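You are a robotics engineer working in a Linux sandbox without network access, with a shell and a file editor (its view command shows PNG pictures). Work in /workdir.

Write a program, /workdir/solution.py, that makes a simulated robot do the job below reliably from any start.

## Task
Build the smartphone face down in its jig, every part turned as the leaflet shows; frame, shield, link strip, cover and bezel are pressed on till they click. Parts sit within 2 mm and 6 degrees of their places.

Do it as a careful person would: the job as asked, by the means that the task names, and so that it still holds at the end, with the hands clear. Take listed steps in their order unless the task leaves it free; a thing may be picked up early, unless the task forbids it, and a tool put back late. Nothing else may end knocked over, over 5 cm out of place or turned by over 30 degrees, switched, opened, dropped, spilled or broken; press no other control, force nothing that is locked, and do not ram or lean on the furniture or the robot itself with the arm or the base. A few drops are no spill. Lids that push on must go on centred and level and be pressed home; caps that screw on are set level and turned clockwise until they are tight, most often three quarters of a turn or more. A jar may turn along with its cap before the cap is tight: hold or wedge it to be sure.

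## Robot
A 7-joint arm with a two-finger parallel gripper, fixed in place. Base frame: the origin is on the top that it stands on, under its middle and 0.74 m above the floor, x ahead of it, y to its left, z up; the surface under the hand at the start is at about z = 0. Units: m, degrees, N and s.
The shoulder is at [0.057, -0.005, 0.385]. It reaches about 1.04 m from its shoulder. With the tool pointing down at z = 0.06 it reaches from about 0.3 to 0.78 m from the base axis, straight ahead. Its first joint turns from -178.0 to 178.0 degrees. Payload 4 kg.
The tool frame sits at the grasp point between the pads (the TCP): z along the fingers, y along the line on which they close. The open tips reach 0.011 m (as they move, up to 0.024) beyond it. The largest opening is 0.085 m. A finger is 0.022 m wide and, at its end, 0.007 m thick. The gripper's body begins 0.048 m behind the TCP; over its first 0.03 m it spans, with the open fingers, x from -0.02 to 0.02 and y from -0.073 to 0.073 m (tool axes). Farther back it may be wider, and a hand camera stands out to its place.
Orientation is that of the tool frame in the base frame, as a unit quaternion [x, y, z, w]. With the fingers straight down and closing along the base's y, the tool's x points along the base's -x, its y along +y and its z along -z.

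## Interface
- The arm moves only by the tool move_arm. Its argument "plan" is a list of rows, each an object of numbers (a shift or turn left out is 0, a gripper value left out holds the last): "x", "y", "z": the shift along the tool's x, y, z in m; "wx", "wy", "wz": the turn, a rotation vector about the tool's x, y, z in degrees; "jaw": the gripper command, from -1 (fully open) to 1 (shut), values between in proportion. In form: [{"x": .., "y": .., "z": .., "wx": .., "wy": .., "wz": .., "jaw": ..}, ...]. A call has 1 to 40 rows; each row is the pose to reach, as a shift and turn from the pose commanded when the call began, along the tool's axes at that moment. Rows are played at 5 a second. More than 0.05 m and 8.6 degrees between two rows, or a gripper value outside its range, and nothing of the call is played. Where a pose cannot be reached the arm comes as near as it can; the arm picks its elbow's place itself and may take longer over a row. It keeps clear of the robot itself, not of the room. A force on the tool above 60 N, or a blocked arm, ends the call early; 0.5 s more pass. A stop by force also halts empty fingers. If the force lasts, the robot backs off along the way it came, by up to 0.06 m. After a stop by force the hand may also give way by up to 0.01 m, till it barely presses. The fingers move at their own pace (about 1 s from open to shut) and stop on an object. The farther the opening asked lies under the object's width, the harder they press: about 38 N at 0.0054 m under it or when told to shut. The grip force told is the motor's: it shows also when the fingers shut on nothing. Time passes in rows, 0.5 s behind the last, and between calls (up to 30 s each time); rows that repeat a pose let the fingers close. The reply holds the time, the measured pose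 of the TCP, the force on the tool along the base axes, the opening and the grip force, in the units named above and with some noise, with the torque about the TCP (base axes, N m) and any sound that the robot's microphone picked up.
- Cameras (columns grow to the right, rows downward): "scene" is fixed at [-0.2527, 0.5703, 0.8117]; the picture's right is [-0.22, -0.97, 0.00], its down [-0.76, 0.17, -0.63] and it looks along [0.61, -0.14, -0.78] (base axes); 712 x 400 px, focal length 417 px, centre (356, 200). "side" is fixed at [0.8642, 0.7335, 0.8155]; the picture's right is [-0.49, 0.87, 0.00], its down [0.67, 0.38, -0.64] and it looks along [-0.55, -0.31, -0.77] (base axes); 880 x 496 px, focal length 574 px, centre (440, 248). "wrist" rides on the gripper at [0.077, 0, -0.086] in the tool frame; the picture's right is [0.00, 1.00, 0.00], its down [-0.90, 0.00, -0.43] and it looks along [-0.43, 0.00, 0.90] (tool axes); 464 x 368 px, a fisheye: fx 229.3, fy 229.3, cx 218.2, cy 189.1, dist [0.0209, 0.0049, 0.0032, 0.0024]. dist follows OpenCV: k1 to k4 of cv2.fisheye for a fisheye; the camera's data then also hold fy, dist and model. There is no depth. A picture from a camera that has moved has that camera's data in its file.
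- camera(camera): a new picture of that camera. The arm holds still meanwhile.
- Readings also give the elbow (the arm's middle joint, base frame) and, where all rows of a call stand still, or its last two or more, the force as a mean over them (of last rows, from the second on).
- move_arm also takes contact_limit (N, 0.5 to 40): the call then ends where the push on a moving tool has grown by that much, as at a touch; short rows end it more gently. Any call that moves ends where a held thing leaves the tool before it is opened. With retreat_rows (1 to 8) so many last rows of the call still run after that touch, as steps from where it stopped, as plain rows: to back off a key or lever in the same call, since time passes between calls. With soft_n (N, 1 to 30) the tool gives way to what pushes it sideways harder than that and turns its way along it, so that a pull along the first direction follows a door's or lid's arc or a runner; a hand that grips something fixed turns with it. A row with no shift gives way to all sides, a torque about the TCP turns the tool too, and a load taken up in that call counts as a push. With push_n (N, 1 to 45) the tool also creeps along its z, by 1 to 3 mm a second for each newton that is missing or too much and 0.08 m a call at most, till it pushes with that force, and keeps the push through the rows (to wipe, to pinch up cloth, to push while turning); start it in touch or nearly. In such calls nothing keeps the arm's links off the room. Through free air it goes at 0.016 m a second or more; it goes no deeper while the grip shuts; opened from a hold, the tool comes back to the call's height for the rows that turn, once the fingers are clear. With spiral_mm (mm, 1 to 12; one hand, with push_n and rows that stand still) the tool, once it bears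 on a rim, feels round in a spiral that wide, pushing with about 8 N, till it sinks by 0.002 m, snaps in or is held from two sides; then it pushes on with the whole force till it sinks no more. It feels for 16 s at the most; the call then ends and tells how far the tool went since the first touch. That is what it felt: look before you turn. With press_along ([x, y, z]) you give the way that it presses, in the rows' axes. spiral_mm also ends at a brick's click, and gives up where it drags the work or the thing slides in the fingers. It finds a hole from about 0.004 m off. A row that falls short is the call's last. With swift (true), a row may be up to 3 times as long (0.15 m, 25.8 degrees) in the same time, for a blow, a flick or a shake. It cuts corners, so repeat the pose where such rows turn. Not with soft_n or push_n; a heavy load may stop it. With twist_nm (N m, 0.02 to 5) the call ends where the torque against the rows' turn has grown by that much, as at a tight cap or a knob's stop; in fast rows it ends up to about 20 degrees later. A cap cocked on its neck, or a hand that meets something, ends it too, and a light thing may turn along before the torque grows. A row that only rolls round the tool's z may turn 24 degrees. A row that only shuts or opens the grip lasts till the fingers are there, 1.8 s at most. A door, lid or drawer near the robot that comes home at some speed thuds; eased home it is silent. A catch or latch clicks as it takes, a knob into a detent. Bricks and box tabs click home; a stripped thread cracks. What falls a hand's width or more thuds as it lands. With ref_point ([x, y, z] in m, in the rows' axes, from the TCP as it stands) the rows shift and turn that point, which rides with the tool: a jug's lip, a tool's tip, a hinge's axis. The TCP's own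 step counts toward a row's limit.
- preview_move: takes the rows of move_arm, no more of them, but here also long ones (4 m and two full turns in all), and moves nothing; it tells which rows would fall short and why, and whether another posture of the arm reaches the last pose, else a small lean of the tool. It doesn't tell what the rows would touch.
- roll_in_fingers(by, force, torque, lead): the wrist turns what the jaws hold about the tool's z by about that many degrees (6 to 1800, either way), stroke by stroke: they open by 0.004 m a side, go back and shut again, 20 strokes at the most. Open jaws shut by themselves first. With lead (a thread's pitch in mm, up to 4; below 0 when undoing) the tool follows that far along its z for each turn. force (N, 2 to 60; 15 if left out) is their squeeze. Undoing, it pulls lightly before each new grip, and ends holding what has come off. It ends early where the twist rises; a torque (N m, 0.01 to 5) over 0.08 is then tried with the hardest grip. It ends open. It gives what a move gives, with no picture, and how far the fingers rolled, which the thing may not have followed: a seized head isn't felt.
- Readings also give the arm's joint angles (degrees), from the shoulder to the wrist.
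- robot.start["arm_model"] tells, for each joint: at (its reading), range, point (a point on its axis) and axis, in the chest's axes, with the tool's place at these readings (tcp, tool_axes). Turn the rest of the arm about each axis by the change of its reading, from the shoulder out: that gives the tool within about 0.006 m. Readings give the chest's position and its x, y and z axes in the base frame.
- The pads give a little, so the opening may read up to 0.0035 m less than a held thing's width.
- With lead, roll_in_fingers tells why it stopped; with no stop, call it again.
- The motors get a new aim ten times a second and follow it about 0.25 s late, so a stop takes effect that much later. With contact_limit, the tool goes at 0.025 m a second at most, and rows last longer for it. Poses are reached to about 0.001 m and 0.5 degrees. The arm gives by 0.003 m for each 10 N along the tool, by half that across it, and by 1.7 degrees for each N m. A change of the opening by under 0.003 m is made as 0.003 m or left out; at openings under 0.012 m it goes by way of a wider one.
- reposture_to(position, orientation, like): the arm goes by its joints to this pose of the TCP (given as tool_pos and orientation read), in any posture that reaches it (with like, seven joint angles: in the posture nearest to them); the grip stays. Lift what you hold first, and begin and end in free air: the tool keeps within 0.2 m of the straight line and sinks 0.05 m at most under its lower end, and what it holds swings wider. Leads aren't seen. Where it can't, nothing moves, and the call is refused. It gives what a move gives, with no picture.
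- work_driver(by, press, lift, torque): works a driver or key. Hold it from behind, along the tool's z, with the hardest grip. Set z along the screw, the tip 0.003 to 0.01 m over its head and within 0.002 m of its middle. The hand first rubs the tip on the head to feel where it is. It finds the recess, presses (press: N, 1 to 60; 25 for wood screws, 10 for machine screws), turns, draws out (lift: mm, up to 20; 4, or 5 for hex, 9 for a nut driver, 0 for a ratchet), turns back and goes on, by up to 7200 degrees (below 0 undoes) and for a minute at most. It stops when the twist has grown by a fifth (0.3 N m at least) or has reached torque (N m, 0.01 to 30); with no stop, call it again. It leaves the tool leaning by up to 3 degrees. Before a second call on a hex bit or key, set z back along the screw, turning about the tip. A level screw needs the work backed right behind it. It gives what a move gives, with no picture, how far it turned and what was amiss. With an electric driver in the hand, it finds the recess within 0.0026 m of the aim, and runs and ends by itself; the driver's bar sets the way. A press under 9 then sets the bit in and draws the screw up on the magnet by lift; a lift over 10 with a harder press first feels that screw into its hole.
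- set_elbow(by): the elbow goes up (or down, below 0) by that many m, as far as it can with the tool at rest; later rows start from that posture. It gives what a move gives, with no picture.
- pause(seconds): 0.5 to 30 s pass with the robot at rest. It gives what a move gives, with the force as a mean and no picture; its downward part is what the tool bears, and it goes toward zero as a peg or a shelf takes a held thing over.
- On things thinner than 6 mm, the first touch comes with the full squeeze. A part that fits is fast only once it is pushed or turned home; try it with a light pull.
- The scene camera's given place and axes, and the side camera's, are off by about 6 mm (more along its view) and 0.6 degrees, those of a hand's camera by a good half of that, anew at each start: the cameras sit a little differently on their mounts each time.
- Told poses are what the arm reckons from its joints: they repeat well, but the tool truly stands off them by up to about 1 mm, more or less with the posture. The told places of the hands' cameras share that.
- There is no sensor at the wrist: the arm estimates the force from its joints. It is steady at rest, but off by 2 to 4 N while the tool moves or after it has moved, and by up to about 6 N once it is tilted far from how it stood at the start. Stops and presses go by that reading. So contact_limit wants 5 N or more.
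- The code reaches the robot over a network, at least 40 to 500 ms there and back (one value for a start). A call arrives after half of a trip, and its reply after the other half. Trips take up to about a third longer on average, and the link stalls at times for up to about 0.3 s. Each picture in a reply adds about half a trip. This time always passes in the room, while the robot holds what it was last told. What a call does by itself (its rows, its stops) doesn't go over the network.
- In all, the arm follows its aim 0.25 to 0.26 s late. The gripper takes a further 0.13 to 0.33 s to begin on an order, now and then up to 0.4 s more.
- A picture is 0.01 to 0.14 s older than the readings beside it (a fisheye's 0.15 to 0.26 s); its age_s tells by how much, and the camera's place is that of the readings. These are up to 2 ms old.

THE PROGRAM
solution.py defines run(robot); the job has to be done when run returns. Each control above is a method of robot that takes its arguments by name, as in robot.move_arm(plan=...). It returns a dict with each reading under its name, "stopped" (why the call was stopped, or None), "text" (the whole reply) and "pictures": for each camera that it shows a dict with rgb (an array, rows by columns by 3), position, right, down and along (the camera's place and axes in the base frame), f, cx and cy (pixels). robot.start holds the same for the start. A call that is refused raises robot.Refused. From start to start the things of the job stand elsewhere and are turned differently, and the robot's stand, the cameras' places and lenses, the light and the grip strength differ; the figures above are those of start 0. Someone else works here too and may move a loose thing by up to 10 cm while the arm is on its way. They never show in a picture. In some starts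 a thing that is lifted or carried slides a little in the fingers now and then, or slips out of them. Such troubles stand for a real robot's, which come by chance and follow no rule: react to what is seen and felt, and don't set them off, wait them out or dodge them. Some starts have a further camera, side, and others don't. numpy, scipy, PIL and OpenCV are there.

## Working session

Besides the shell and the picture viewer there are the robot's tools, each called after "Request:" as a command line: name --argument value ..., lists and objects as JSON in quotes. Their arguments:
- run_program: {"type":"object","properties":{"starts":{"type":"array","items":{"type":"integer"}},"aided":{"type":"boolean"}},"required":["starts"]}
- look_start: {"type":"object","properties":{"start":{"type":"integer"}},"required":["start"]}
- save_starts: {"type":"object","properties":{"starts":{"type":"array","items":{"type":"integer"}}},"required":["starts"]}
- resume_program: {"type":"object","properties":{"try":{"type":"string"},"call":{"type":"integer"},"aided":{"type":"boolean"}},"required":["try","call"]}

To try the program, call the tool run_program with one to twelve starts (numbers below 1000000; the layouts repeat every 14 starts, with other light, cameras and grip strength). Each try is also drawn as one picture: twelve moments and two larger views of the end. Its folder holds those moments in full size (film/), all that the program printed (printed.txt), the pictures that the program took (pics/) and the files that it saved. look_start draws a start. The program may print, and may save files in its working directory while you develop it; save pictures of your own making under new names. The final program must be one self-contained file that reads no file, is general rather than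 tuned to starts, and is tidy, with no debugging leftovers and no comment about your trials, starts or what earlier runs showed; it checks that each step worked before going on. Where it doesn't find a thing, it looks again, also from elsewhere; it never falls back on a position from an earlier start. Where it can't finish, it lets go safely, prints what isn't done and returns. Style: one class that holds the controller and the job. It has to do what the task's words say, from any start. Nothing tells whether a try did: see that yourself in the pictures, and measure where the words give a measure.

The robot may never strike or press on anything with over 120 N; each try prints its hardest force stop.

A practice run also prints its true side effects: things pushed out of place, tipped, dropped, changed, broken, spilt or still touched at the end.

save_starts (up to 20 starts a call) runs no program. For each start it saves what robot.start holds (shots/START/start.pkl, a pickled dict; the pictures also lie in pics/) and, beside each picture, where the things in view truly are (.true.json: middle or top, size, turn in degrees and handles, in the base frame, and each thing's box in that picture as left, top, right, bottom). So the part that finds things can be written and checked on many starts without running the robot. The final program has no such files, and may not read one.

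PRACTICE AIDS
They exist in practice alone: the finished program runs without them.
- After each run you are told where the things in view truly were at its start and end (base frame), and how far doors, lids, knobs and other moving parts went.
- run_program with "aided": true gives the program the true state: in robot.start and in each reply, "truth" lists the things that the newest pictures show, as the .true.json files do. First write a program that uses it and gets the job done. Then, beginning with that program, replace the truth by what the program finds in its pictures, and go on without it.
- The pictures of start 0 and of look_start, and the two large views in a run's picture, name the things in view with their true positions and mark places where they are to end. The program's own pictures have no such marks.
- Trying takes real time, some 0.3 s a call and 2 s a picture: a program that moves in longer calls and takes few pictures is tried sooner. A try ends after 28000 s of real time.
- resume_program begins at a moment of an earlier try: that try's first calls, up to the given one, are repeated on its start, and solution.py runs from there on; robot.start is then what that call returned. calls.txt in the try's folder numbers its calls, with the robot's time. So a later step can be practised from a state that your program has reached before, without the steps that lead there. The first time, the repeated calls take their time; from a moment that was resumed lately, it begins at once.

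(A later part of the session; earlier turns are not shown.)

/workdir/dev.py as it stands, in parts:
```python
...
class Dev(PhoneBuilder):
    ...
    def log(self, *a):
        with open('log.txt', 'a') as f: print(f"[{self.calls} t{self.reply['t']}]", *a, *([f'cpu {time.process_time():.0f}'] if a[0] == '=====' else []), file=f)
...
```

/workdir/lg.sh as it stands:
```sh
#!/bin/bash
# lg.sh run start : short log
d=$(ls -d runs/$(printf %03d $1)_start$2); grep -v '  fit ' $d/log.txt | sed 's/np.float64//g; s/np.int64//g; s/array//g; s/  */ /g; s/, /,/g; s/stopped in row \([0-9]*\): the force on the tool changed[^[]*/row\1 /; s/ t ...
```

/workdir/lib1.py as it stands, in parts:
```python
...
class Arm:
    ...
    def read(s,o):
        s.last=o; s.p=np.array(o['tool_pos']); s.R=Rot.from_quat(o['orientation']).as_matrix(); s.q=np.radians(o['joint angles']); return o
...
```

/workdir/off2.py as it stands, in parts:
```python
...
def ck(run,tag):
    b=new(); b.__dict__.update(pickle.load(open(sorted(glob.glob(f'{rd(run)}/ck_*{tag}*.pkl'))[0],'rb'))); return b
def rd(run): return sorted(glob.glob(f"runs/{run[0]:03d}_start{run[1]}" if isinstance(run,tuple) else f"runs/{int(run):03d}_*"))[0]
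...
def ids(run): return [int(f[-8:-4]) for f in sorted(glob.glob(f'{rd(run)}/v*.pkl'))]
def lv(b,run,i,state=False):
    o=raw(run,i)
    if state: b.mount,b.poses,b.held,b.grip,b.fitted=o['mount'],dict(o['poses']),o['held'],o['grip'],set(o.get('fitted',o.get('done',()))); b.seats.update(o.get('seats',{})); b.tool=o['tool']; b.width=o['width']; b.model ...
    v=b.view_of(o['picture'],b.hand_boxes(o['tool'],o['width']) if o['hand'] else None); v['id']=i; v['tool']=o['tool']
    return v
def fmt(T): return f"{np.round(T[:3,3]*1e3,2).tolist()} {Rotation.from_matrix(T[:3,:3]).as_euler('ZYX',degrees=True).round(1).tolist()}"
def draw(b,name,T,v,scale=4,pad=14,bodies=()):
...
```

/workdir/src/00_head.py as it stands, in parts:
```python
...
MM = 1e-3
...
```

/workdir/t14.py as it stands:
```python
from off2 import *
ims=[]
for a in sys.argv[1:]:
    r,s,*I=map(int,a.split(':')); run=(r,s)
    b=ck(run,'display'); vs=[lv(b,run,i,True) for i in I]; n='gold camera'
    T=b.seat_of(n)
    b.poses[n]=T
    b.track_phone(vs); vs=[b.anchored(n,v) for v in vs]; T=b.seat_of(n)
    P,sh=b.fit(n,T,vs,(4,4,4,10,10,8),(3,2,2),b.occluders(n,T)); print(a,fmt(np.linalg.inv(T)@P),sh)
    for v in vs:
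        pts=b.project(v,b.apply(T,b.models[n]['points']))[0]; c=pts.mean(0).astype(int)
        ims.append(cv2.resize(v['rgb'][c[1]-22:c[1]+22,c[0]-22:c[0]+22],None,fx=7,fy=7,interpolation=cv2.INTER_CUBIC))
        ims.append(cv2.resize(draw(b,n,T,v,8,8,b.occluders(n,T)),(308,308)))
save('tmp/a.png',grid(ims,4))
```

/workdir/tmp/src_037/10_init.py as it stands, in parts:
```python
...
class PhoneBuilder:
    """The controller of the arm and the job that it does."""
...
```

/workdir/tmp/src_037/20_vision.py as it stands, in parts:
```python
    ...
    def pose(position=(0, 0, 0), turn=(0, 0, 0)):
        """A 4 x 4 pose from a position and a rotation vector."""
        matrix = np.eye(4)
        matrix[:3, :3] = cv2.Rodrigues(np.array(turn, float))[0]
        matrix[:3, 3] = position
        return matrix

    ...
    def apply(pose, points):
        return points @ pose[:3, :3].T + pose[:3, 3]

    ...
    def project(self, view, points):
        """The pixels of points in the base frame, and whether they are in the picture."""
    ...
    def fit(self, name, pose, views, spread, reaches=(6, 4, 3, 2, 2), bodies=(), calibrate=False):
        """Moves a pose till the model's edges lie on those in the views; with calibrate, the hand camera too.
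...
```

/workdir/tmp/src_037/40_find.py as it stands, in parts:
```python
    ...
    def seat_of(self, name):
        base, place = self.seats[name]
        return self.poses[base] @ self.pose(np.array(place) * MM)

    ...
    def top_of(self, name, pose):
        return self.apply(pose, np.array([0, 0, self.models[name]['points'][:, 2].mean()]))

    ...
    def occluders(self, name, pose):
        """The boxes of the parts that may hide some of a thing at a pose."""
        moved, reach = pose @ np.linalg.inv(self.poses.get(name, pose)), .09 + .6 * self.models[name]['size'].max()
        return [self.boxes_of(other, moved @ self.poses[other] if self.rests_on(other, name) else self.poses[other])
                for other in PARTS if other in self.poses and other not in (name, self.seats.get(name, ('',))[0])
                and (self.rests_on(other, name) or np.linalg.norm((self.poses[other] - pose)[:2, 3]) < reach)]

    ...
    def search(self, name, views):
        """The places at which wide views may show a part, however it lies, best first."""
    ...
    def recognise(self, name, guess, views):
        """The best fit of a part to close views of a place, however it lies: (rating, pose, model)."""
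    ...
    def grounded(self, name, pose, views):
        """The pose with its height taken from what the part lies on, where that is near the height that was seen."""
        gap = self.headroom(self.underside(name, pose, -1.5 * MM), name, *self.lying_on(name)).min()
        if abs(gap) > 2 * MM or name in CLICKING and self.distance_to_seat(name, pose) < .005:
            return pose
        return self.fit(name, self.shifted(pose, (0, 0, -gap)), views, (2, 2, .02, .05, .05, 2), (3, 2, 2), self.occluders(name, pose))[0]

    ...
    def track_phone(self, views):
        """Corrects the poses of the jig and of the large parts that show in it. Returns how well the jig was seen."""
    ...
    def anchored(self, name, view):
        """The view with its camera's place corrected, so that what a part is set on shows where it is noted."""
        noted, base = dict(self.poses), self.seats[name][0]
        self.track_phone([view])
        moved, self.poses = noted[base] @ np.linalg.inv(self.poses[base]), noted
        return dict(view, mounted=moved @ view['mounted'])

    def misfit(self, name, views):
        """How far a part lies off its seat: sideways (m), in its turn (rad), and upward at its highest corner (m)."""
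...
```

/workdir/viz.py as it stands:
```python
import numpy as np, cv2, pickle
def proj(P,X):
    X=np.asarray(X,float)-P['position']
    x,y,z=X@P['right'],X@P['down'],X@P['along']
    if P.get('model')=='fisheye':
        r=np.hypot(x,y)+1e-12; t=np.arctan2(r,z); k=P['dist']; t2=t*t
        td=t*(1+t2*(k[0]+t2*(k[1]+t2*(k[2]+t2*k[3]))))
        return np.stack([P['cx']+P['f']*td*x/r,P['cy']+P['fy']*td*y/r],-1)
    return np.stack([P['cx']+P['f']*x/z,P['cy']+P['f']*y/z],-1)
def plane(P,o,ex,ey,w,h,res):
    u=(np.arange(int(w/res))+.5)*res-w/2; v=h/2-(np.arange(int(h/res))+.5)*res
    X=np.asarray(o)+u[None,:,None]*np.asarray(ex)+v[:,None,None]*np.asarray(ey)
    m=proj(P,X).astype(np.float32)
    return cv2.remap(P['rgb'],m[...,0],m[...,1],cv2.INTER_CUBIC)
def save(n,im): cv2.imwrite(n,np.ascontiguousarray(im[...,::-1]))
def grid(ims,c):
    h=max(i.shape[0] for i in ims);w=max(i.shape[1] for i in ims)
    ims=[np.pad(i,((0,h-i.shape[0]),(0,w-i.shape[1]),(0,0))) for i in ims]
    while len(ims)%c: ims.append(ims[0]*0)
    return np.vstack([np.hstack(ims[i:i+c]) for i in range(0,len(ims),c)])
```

```bash
cd /workdir && cat > t16.py <<'E'
from off2 import *
PhoneBuilder.log=lambda *a:None
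ims=[]
for run in ((40,118),(41,119)):
    I=ids(run); print(open(rd(run)+'/log.txt').read()[:330] if run[0]==40 else '')
    for k in range(0,15,5):
        for sel in ((0,1),(3,4),(0,1,2)):
            b=ck((37,run[1]),'display'); vs=[lv(b,run,I[k+j],True) for j in sel]; n='gold camera'
            out=[]
            for n in ('gold camera','silver camera'):
                b.poses[n]=b.seat_of(n)
                b.track_phone(vs); ws=[b.anchored(n,v) for v in vs]; T=b.seat_of(n)
                P,sh=b.fit(n,T,ws,(4,4,4,10,10,8),(4,3,2,2),b.occluders(n,T)); out+=[fmt(np.linalg.inv(T)@P),round(sh,2)]
            print(run,k,sel,*out)
        n='gold camera'
        if k<10:
          for j in range(5):
            v=lv(b,run,I[k+j]); c=b.project(v,b.apply(b.seat_of(n),b.models[n]['points']))[0].mean(0).astype(int)
            ims.append(cv2.resize(v['rgb'][c[1]-22:c[1]+22,c[0]-22:c[0]+22],None,fx=5.5,fy=5.5,interpolation=cv2.INTER_CUBIC))
save('tmp/a.png',grid(ims,5))
E
python3 t16.py
```

```text
[398 t511.0] 398 0 -17 [ 11.  35. 140.]
[401 t513.9] 401 0 17 [ -8. -41. 140.]
[404 t516.2] 404 0 0 [ -2.  -3. 145.]
[407 t518.8] 407 0 -26 [ 17.  54. 132.]
[410 t521.8] 410 0 26 [-12. -60. 132.]
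[413 t525.4] 413 0 -17 [ 28.  25. 140.]
[416 t528.1] 416 0 17 [-36. -20. 140.]
[419 t530.5] 419 0 0 [ -2.  -1. 146.]
[422 t534.9] 422 
(40, 118) 0 (0, 1) [-2.19, -0.41, 0.08] [-0.0, 9.6, 0.7] 0.73 [-0.04, 0.06, -0.6] [0.1, 0.2, 0.7] 0.91
(40, 118) 0 (3, 4) [-2.39, -0.29, 0.92] [0.0, 12.6, 2.2] 0.71 [-0.18, 0.35, -0.19] [-0.6, 1.9, 3.4] 0.93
(40, 118) 0 (0, 1, 2) [-2.22, -0.42, 0.26] [0.1, 10.2, 0.5] 0.72 [-0.05, -0.04, -0.4] [0.1, 0.3, 0.1] 0.92
(40, 118) 5 (0, 1) [-1.42, -0.38, 0.53] [0.0, 1.5, 1.7] 0.8 [0.16, -0.13, -0.56] [-0.4, -1.0, -1.2] 0.91
(40, 118) 5 (3, 4) [-1.95, -0.59, 0.54] [-0.0, 7.7, -0.1] 0.8 [0.22, -0.15, -0.28] [0.3, -1.8, -0.1] 0.92
(40, 118) 5 (0, 1, 2) [-1.39, -0.34, 0.6] [0.5, 1.9, 1.5] 0.75 [0.1, -0.12, -0.6] [-0.3, -0.7, -0.5] 0.91
(40, 118) 10 (0, 1) [-1.61, -0.31, 0.57] [-0.5, 4.3, 1.4] 0.73 [0.56, -0.16, 0.05] [-0.2, -4.8, -1.1] 0.93
(40, 118) 10 (3, 4) [-1.98, -0.36, 0.92] [-0.1, 8.4, 0.3] 0.69 [0.25, -0.26, -0.05] [-0.3, -0.8, -2.0] 0.96
(40, 118) 10 (0, 1, 2) [-1.64, -0.29, 0.63] [-0.2, 4.8, 1.4] 0.74 [0.36, -0.18, -0.07] [-0.3, -3.4, -1.1] 0.91

(41, 119) 0 (0, 1) [0.14, -0.19, -0.68] [-0.1, -0.4, -0.7] 0.74 [-0.09, -0.18, -0.47] [0.0, -0.2, -0.2] 0.95
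(41, 119) 0 (3, 4) [0.25, -0.52, 0.16] [0.2, -1.5, -3.4] 0.74 [0.01, 0.31, -0.27] [0.3, -1.2, 3.0] 0.88
(41, 119) 0 (0, 1, 2) [0.18, -0.2, -0.59] [-0.0, -0.7, -0.6] 0.73 [-0.11, -0.18, -0.35] [-0.0, 0.1, -0.4] 0.97
(41, 119) 5 (0, 1) [0.35, -0.24, -0.06] [-0.2, -3.2, -0.3] 0.71 [-0.38, -0.22, -0.2] [0.0, 1.5, -0.6] 0.96
(41, 119) 5 (3, 4) [0.32, -0.24, 0.81] [-0.2, -2.7, -0.1] 0.74 [-0.06, -0.3, 0.74] [0.2, -0.1, -0.9] 0.95
(41, 119) 5 (0, 1, 2) [0.31, -0.28, -0.05] [-0.0, -2.0, -0.7] 0.72 [-0.28, -0.3, -0.06] [-0.0, 1.1, -1.4] 0.97
(41, 119) 10 (0, 1) [0.36, -0.23, -0.11] [0.4, -3.5, -0.2] 0.72 [-0.16, -0.27, -0.09] [-0.1, -0.7, -0.8] 0.96
(41, 119) 10 (3, 4) [0.4, -0.02, 0.88] [1.0, -1.8, 2.3] 0.68 [-0.0, -0.17, 0.97] [0.2, 0.3, 0.3] 0.97
(41, 119) 10 (0, 1, 2) [0.32, -0.27, 0.01] [0.3, -2.4, -0.5] 0.72 [-0.15, -0.29, 0.13] [-0.1, -0.4, -1.0] 0.97
```

View /workdir/tmp/a.png

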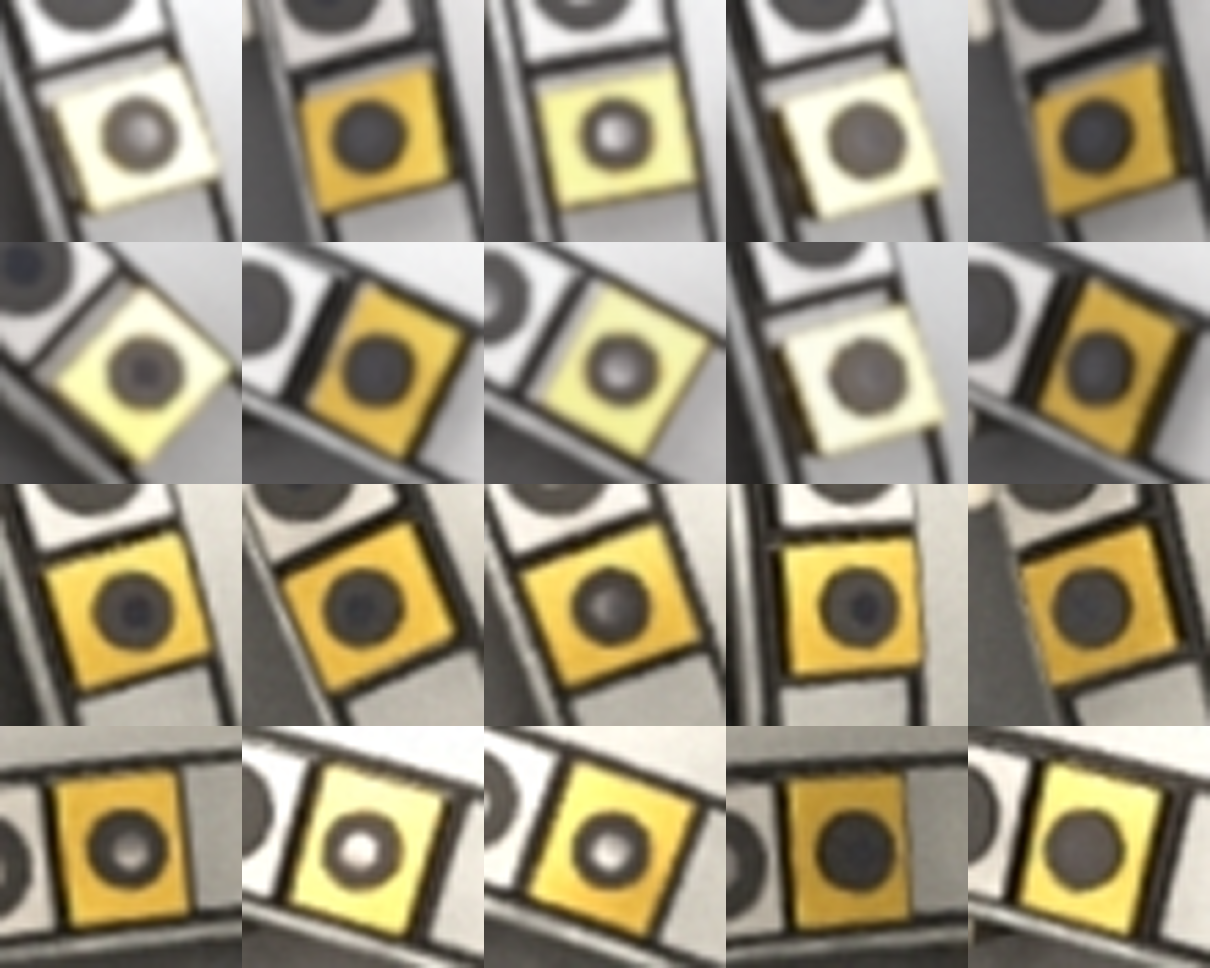

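```bash
cd /workdir && cat > ms.py <<'E'
"""misfit/mend sequences"""
import re,glob,sys
for d in sorted(sum((glob.glob(f'runs/{int(r):03d}_*') for r in sys.argv[1].split(',')),[])):
    seq={}; cur=None
    for l in open(d+'/log.txt'):
        l=l.replace('np.float64','')
        m=re.search(r'===== (.*) cpu',l)
        if m: cur=m[1]
        m=re.search(r'MISFIT (.*?) (\[.*?\]) (\[.*?\]) rise (\S+)',l)
        if m: p=eval(m[2]); e=eval(m[3]); seq.setdefault(m[1],[]).append('(%.1f %.1f %.1f|%.0f %.0f %.0f)'%(*p,*e))
        m=re.search(r'TRUE (.*?) tilt (\d+)',l)
        if m: seq.setdefault(m[1],[]).append('T'+m[2])
        m=re.search(r'(SLIDE|PLAN) (.*?) \[',l)
        if m: seq.setdefault(m[2],[]).append(m[1][0])
        if ' down [' in l and 'set down' not in l: seq.setdefault(cur,[]).append('d%.1f'%eval(re.search(r'down (\[.*?\])',l)[1])[2])
    for n,s in seq.items():
        if re.search(sys.argv[2],n) and (len(sys.argv)>3 or sum(x[0]=='(' for x in s)>1): print(d[5:].replace('_start',':'),n[:6],' '.join(s)[:260])
E
python3 ms.py 35,37 'camera|motor|loud|ear|charg' | sort -k2,2 -s
```

```text
035:17 chargi P d1.6 (-0.2 -0.1 -0.2|1 2 2) (-0.3 0.4 -0.4|-1 3 1)
035:19 chargi P d2.9 (0.3 -0.1 0.1|-1 0 3) (0.0 0.1 -0.7|1 2 3)
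035:21 chargi P P P P d2.8 (1.6 0.5 1.1|2 -4 7) S (2.4 -0.5 1.9|-3 -12 0) S (2.4 -0.3 2.5|-1 -16 3) P (1.3 -0.2 1.1|-2 -7 -2) S (0.2 0.1 -0.3|-0 0 2) (0.5 -0.2 -0.2|-0 0 1)
035:22 chargi P P d2.5 (3.2 -0.0 0.0|1 -0 2) S (3.3 -0.7 4.1|-1 -3 0) S (-0.3 0.5 -0.3|0 1 2) (-0.1 0.4 2.7|-1 1 28) S (-0.6 -1.1 1.2|-1 4 -4) S (0.1 0.1 0.1|1 0 -0)
035:24 chargi P d2.1 (-0.0 0.0 -0.1|1 2 1) (0.1 -0.2 -0.5|1 1 -0)
035:25 chargi P P d1.7 (-0.1 0.0 -0.2|0 1 2) (0.2 -0.3 -0.3|-0 2 1)
035:28 chargi P d2.5 (0.1 -0.2 0.1|-0 0 1) (0.0 0.0 -1.1|0 2 2)
037:112 chargi P d3.2 (-1.6 -0.4 1.3|1 8 1) S (0.4 -0.3 0.2|-0 -0 2)
037:122 chargi P d2.5 (-1.6 0.1 1.1|-1 8 1) S (0.5 -0.0 0.1|-0 -0 2)
037:125 chargi P d2.7 (-2.1 -0.4 1.5|1 9 0) S (0.5 0.1 0.1|-0 0 1)
035:16 gold c P d0.8 (-1.6 -0.8 -0.4|2 16 -4) S (0.4 -0.5 -0.6|-1 -2 -2)
035:17 gold c P d1.7 (-1.6 -0.8 -0.1|1 16 -6) S (0.5 -0.4 -0.5|-0 -1 -3)
035:18 gold c P d0.8 (-1.4 -1.1 0.3|1 14 -9) S (0.4 -0.5 -0.7|-1 -2 -2)
035:19 gold c P d1.6 (-1.0 -1.2 0.1|-2 9 -8) S (1.6 -1.6 2.1|-0 -6 -4) S (1.4 -1.7 2.2|-1 -6 -6) P (0.0 -0.4 -0.7|-1 -2 -3)
035:21 gold c P d1.9 d1.1 (-1.5 -0.6 -0.8|1 11 -7) S (1.8 -1.6 2.0|-0 -5 -5) S (0.4 -0.5 -0.7|-0 -3 -3)
035:22 gold c P d1.5 (-1.4 -0.9 -0.1|2 15 -6) S (0.4 -0.5 -0.5|-0 -1 -3)
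035:28 gold c P d2.6 d1.5 (-1.4 -1.0 -0.3|-1 12 -9) S (1.4 -1.3 1.8|-0 -3 -3) S (1.0 -1.8 2.5|-3 -4 -8) P d1.7 d1.6 d1.6 d1.6 (0.5 0.2 -0.6|1 -2 2)
037:112 gold c P d2.1 d1.9 d1.9 d1.8 (-0.4 -0.5 -0.6|5 3 -4) S (1.6 -1.4 1.4|-0 -6 -5) S (0.2 -0.5 -0.8|-0 -3 -3)
037:114 gold c P d2.4 P P P d1.9 (1.9 -0.7 -0.2|-1 -15 -5) S (0.8 -1.1 0.4|-1 -8 -5)
037:116 gold c P d2.4 d1.6 (-1.5 -0.9 -0.1|2 16 -8) S (0.5 -0.7 -0.6|-1 -1 -4)
037:117 gold c P d1.6 (-1.1 -1.2 -0.1|0 15 -12) S (1.9 -1.8 2.5|-1 -7 -6) S (0.1 -1.1 0.2|-2 -2 -7) (0.5 -0.9 -0.8|-0 -4 -5)
037:118 gold c P d2.0 (-1.5 -0.7 -0.3|3 14 -5) S (1.6 -1.7 1.7|-1 -6 -5) S (1.5 -1.4 2.2|-0 -8 -3) P (1.1 -0.3 -1.2|1 -13 2)
037:119 gold c P d2.3 (-1.4 -0.9 -0.3|2 15 -6) S (0.5 -0.6 -0.8|-1 -2 -4)
037:120 gold c P d1.1 (-1.5 -0.8 -0.4|0 14 -7) S (0.8 0.4 0.9|89 -8 -6) P (-0.7 -1.0 0.1|-0 5 -6)
037:121 gold c P d1.2 (-1.5 -0.7 -0.3|1 14 -6) S (0.3 -1.0 0.0|-2 -1 -6)
037:122 gold c P d3.0 d2.7 d2.7 d2.7 (-1.0 -0.8 -0.4|4 9 -5) S (0.5 -0.6 -0.8|-2 -2 -3) (0.5 -0.5 -0.5|-1 -1 -2)
037:123 gold c P d2.4 (-1.3 -0.9 -0.6|5 12 -5) S (1.5 -2.1 2.3|-1 -6 -5) S (0.4 -2.1 3.5|-4 2 -4) P (0.4 -0.4 -1.3|-0 -3 0)
037:124 gold c P d1.6 (-1.2 -0.8 -0.3|4 12 -6) S (1.2 -1.7 2.4|-3 -3 -8) S (0.1 -0.5 -0.5|-3 -2 -4)
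037:120 loudsp P d2.1 d2.1 d2.1 d2.0 (-2.3 0.2 1.8|0 10 -1) S (0.3 0.3 0.6|1 3 -1)
037:123 loudsp P d2.6 d2.6 d2.5 d2.5 (-1.7 0.3 1.8|-0 10 1) S (0.4 0.2 0.8|0 1 -1)
037:114 silver P d1.5 (1.8 -0.5 0.3|-3 -17 -2) S (-0.3 -0.1 -0.2|2 2 0) P P P P P P P P P P P P P P P P P P P P P P P P P P
```

```bash
cd /workdir && python3 t14.py 37:118:408:411 37:118:425:428 37:123:531:534
```

```text
37:118:408:411 [0.63, -0.83, -0.49] [-0.6, -2.7, -4.0] 0.7247443990959865
37:118:425:428 [0.33, -0.47, -0.29] [-0.4, -4.4, -2.8] 0.7227767253726933
37:123:531:534 [0.51, -0.9, -0.22] [-0.6, -2.8, -3.6] 0.731049116211138
```

View /workdir/tmp/a.png

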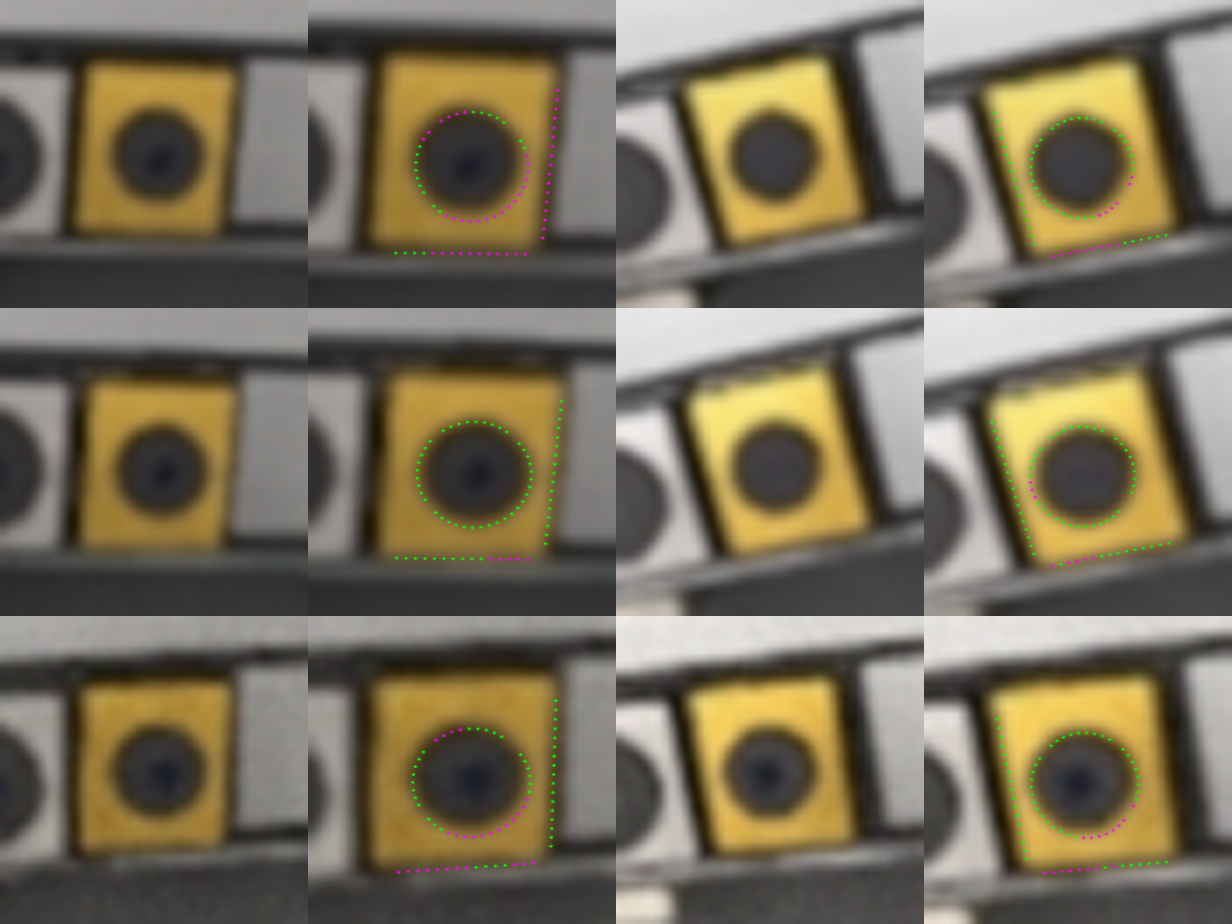

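```bash
cd /workdir && cat > t17.py <<'E'
from off2 import *
PhoneBuilder.log=lambda *a:None
ims=[]; n='gold camera'
for a in sys.argv[1:]:
    r,s,*I=map(int,a.split(':')); run=(r,s)
    b=ck(run,'display'); vs=[lv(b,run,i,True) for i in I]; g=b.poses[n]
    for v in vs: v['middle']=b.top_of(n,g)
    rating,P,m=b.recognise(n,g,vs); print(a,'guess',fmt(np.linalg.inv(b.seat_of(n))@g),'->',round(rating,2),fmt(np.linalg.inv(b.seat_of(n))@P))
    for v in vs: ims.append(cv2.resize(draw(b,n,P,v,8,8,b.occluders(n,P)),(308,308)))
    b.poses[n]=P; b.poses[n]=b.grounded(n,P,vs); b.misfit(n,vs); print('   ',fmt(np.linalg.inv(b.seat_of(n))@b.poses[n]))
    ws=[b.anchored(n,v) for v in vs]; print('   anchor',[fmt(w['mounted']@np.linalg.inv(v['mounted'])@b.seat_of(n)@np.linalg.inv(b.pose(b.seat_of(n)[:3,3])))[:0]+str(np.round((b.apply(w['mounted']@np.linalg.inv(v['mounted']),P[:3,3])-P[:3,3])/MM,2)) for v,w in zip(vs,ws)])
    for v in ws: ims.append(cv2.resize(draw(b,n,b.poses[n],v,8,8,b.occluders(n,P)),(308,308)))
save('tmp/a.png',grid(ims,4))
E
python3 t17.py 37:118:408:411 37:123:531:534 37:119:397:400
```

```text
37:118:408:411 guess [0.0, 0.0, -0.0] [-0.0, 0.0, 0.0] -> 0.48 [2.61, -1.02, 3.14] [-1.7, -5.7, -5.8]
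    [1.54, -1.7, 2.12] [-0.9, -5.9, -4.6]
   anchor ['[-0.15  0.    0.08]', '[0.33 0.02 0.57]']
37:123:531:534 guess [0.0, 0.0, -0.0] [-0.0, 0.0, 0.0] -> 0.49 [1.94, -1.83, 3.03] [-1.3, -5.8, -6.0]
    [1.47, -2.06, 2.67] [-0.8, -5.5, -4.9]
   anchor ['[-0.11  0.19  0.16]', '[ 0.26 -0.23  0.81]']
37:119:397:400 guess [-0.0, 0.0, 0.0] [0.0, 0.0, 0.0] -> 0.5 [-0.85, -1.28, 1.26] [0.6, 14.2, -8.0]
    [-1.32, -0.82, 0.06] [1.9, 15.0, -5.9]
   anchor ['[-0.1  -0.71  0.32]', '[-0.06  0.2   0.16]']
```

View /workdir/tmp/a.png

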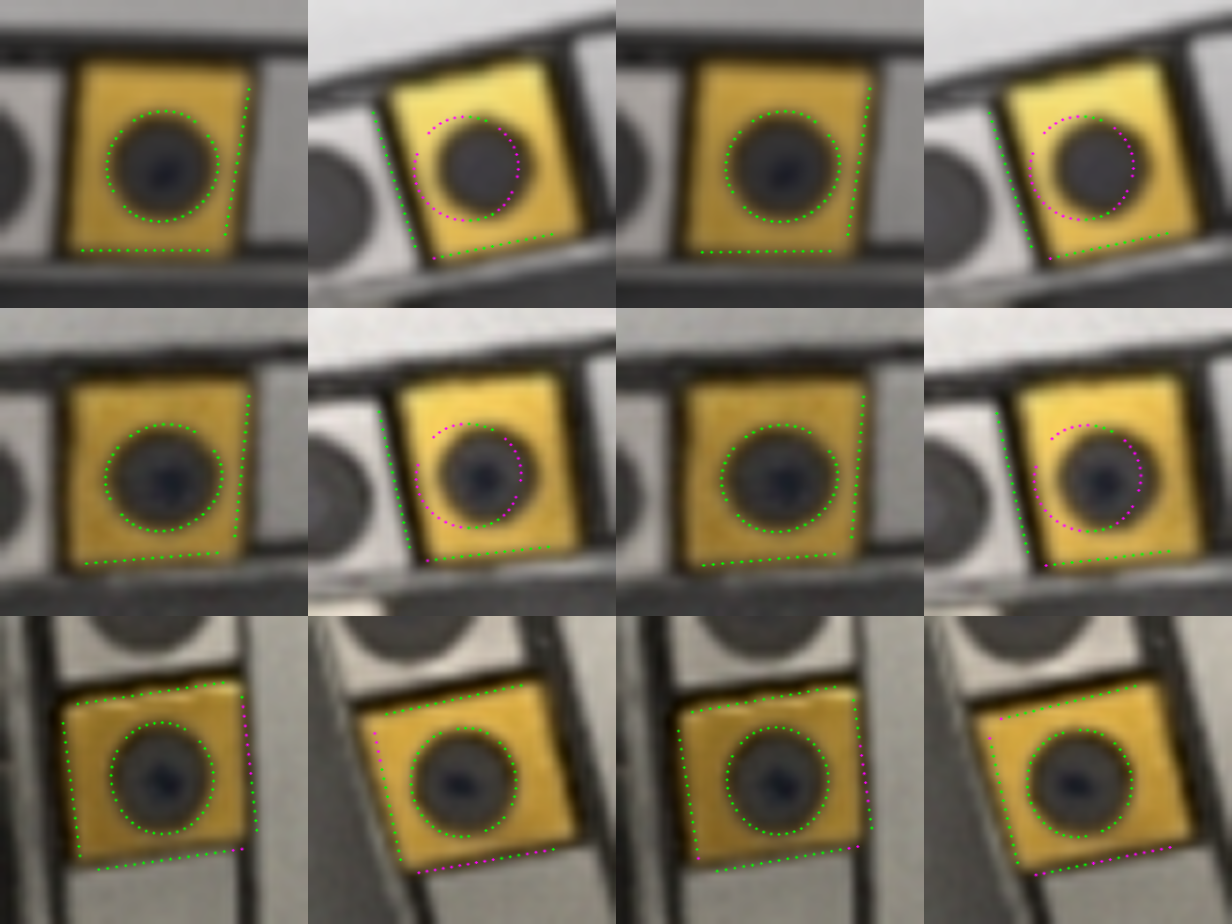

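```bash
cd /workdir && cat t9.py; ./lg.sh 37 114 | grep -v refused | awk '/===== gold/{p=1} /===== earpiece/{p=0} p' | grep -E "RATING|PLAN|TROUB|down" | cut -c1-150
```

```text
"""recognition benchmark"""
from t7 import *
run=tuple(map(int,sys.argv[1].split(':'))); names=sys.argv[3:] or PARTS; n=int(sys.argv[2])
for name in names:
    C=cases(run,name)
    for I,r,T in (C if len(C)<=n else C[:n//2]+C[-(n-n//2):]):
        b,V=load(run,I); b.log=lambda *a:print('   ',*a)
        guess=b.poses[name]
        e=b.eye_of(V[0]); 
        pt=b.top_of(name,T if r>.2 else guess)
        if r<=.2:
            # the point both views look at
            rays=[(b.eye_of(v)[:3,3], v['tool'][:3,:3]@b.pose(turn=(s*DEG,0,0))[:3,:3]@SIGHT) for v,s in zip(V,(-17,17))]
            A=sum(np.eye(3)-np.outer(d,d) for _,d in rays); pt=np.linalg.solve(A,sum((np.eye(3)-np.outer(d,d))@o for o,d in rays)); guess=b.shifted(b.level(guess),pt-b.top_of(name,b.level(guess)))
        for v in V: v['middle']=pt
        t=time.time(); r2,T2,m=b.recognise(name,guess,V)
        print(f'{name:15s}',I,'old',r,fmt(T),'| new %.2f'%r2,fmt(T2),'att',[k for k,a in enumerate(b.attitudes[name]) if a is m][0],'%.1fs'%(time.time()-t),flush=True)
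[455] RATING gold camera 0.46 [483.72,68.09,9.48] [140.4,0.0,0.0] 
[455] PLAN gold camera [484.04,67.88,10.66] [140.4,0.0,0.0] hold [-4.5,0.0,25.57] [0.0,0.0,0.0] cost 2.2388 width 0.0146 bite 0.0016
[477] down [-0.44,-0.6,2.38] [-0.2,0.2,0.1] [0.04 1.74 4.47]
[487] RATING gold camera 0.35 [521.12,-165.95,24.98] [133.4,-14.4,13.3] 
[502] RATING gold camera 0.31 [522.32,-165.46,24.33] [45.5,-0.0,-0.0] [-0.0,-0.0,7.0] [180.0,0.0,180.0]
[514] RATING gold camera 0.49 [523.81,-165.12,26.37] [46.4,0.0,-0.0] [-0.0,-0.0,7.0] [180.0,0.0,180.0]
[514] PLAN gold camera [523.29,-164.78,24.42] [46.2,0.0,-0.0] hold [0.0,18.35,24.78] [90.0,60.0,-0.0] cost 9.1918 width 0.0126 bite 0.0027
[531] set down gold camera [705.24,-251.55,19.38] [-120.6,-0.1,90.1] 36.8
[541] RATING gold camera 0.51 [702.88,-249.88,7.66] [-121.3,-0.0,0.0] [-0.0,2.6,7.3] [0.0,0.0,90.0]
[541] PLAN gold camera [702.88,-249.88,7.66] [-121.3,-0.0,0.0] hold [-0.0,-3.0,33.59] [90.0,0.0,0.0] cost 1.2234 width 0.0126 bite 0.0030
[558] set down gold camera [707.85,-252.76,13.64] [59.4,-0.1,-60.1] 37.0
[570] RATING gold camera 0.56 [697.43,-247.85,10.15] [148.4,0.0,0.0] 
[570] PLAN gold camera [697.34,-247.99,10.67] [148.3,0.0,0.0] hold [-4.5,0.0,25.57] [0.0,0.0,0.0] cost 2.3824 width 0.0146 bite 0.0016
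[592] down [-0.28,0.02,1.89] [-0.1,0.4,-0.1] [-2.37 1.11 4.2 ]
[602] RATING gold camera 0.42 [521.48,-164.45,24.36] [132.8,-14.1,-4.8] 
[618] RATING gold camera 0.55 [522.93,-165.28,25.75] [134.0,-7.7,-5.3] 
```

```bash
cd /workdir && cat t7.py | head -40; grep -l "RATING.*\] \[.*\] \[.*\] \[" runs/03[3-7]*/log.txt | while read f; do echo $f $(grep "RATING.*\] \[.*\] \[.*\] \[" $f | awk '$0~/ 0\.[3-9]/' | sed 's/.*RATING \([a-z ]*\) 0.*/\1/' | sort | uniq -c | tr '\n' ' '); done
```

```text
from off2 import *
import re
def cases(run,name):
    out=[]
    for l in open(rd(run)+'/log.txt'):
        m=re.match(r'\[(\d+) t[\d.]+\] RATING '+name+r' ([\d.]+) (\[.*?\]) (\[.*?\])',l)
        if m:
            i=int(m[1]); I=[k for k in ids(run) if k<=i][-2:]
            T=np.eye(4); T[:3,3]=np.array(eval(m[3]))*MM; T[:3,:3]=Rotation.from_euler('ZYX',eval(m[4]),degrees=True).as_matrix()
            out.append((I,float(m[2]),T))
    return out
def load(run,I):
    b=ck(run,'display'); V=[lv(b,run,i,True) for i in I]; return b,V
def breakdown(b,name,pose,views,bodies):
    model=b.models[name]
    grid = np.stack(np.meshgrid(*[np.linspace(-.46, .46, 31) * side for side in model['size'][:2]]), -1).reshape(-1, 2)
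    plates = b.top_plate(model, grid)
    points = b.apply(pose, np.c_[grid, model['shape'][plates, 5] + .1 * MM])[plates >= 0]
    colours = np.array(model['colours'])[plates[plates >= 0]]
    s=''
    for c in sorted(set(colours)):
        R=[]
        for v in views:
            px,seen=b.project(v,points); seen&=~b.hidden(points,b.eye_of(v)[:3,3],list(bodies)+[v['hand']]); R.append(b.sample(v,px[None])[0][seen&(colours==c)])
        R=np.vstack(R)
        if len(R): s+=f' {c}:{b.likeness(R,c).mean():.2f}{np.median(R,0).astype(int).tolist()}'
    return s
if __name__=='__main__':
  ims=[]
  for name,runs in (('bezel',[(33,9),(33,6),(33,8)]),('gold camera',[(33,5),(33,9)]),('charging board',[(33,5),(33,9)]),('main board',[(33,8)])):
    for run in runs:
        C=cases(run,name)
        for I,r,T in ([c for c in C if c[1]>.2][:1]+[c for c in C if c[1]>.2][-1:] if name!='main board' else [c for c in C if c[1]>.2][-5::2]):
            b,V=load(run,I); b.place(name,T); bod=b.occluders(name,T)
            _,sh=b.fit(name,T,V,(2,2,2,3,3,3),(2,2),bod)
            print(name,run,I,r,'share %.2f'%sh,breakdown(b,name,T,V,bod))
            ims.append(draw(b,name,T,V[0],300,8,bod))
  save('tmp/a.png',grid(ims,6))
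runs/034_start0/log.txt 1 bezel 3 silver camera
runs/034_start12/log.txt 1 charging board 2 earpiece 11 gold camera 2 loudspeaker
runs/035_start17/log.txt
runs/035_start19/log.txt
runs/035_start21/log.txt
runs/035_start22/log.txt
runs/035_start24/log.txt
runs/035_start25/log.txt
runs/035_start28/log.txt
runs/037_start112/log.txt
runs/037_start114/log.txt 3 gold camera 1 silver camera
runs/037_start118/log.txt
runs/037_start121/log.txt
runs/037_start123/log.txt 3 bezel
```

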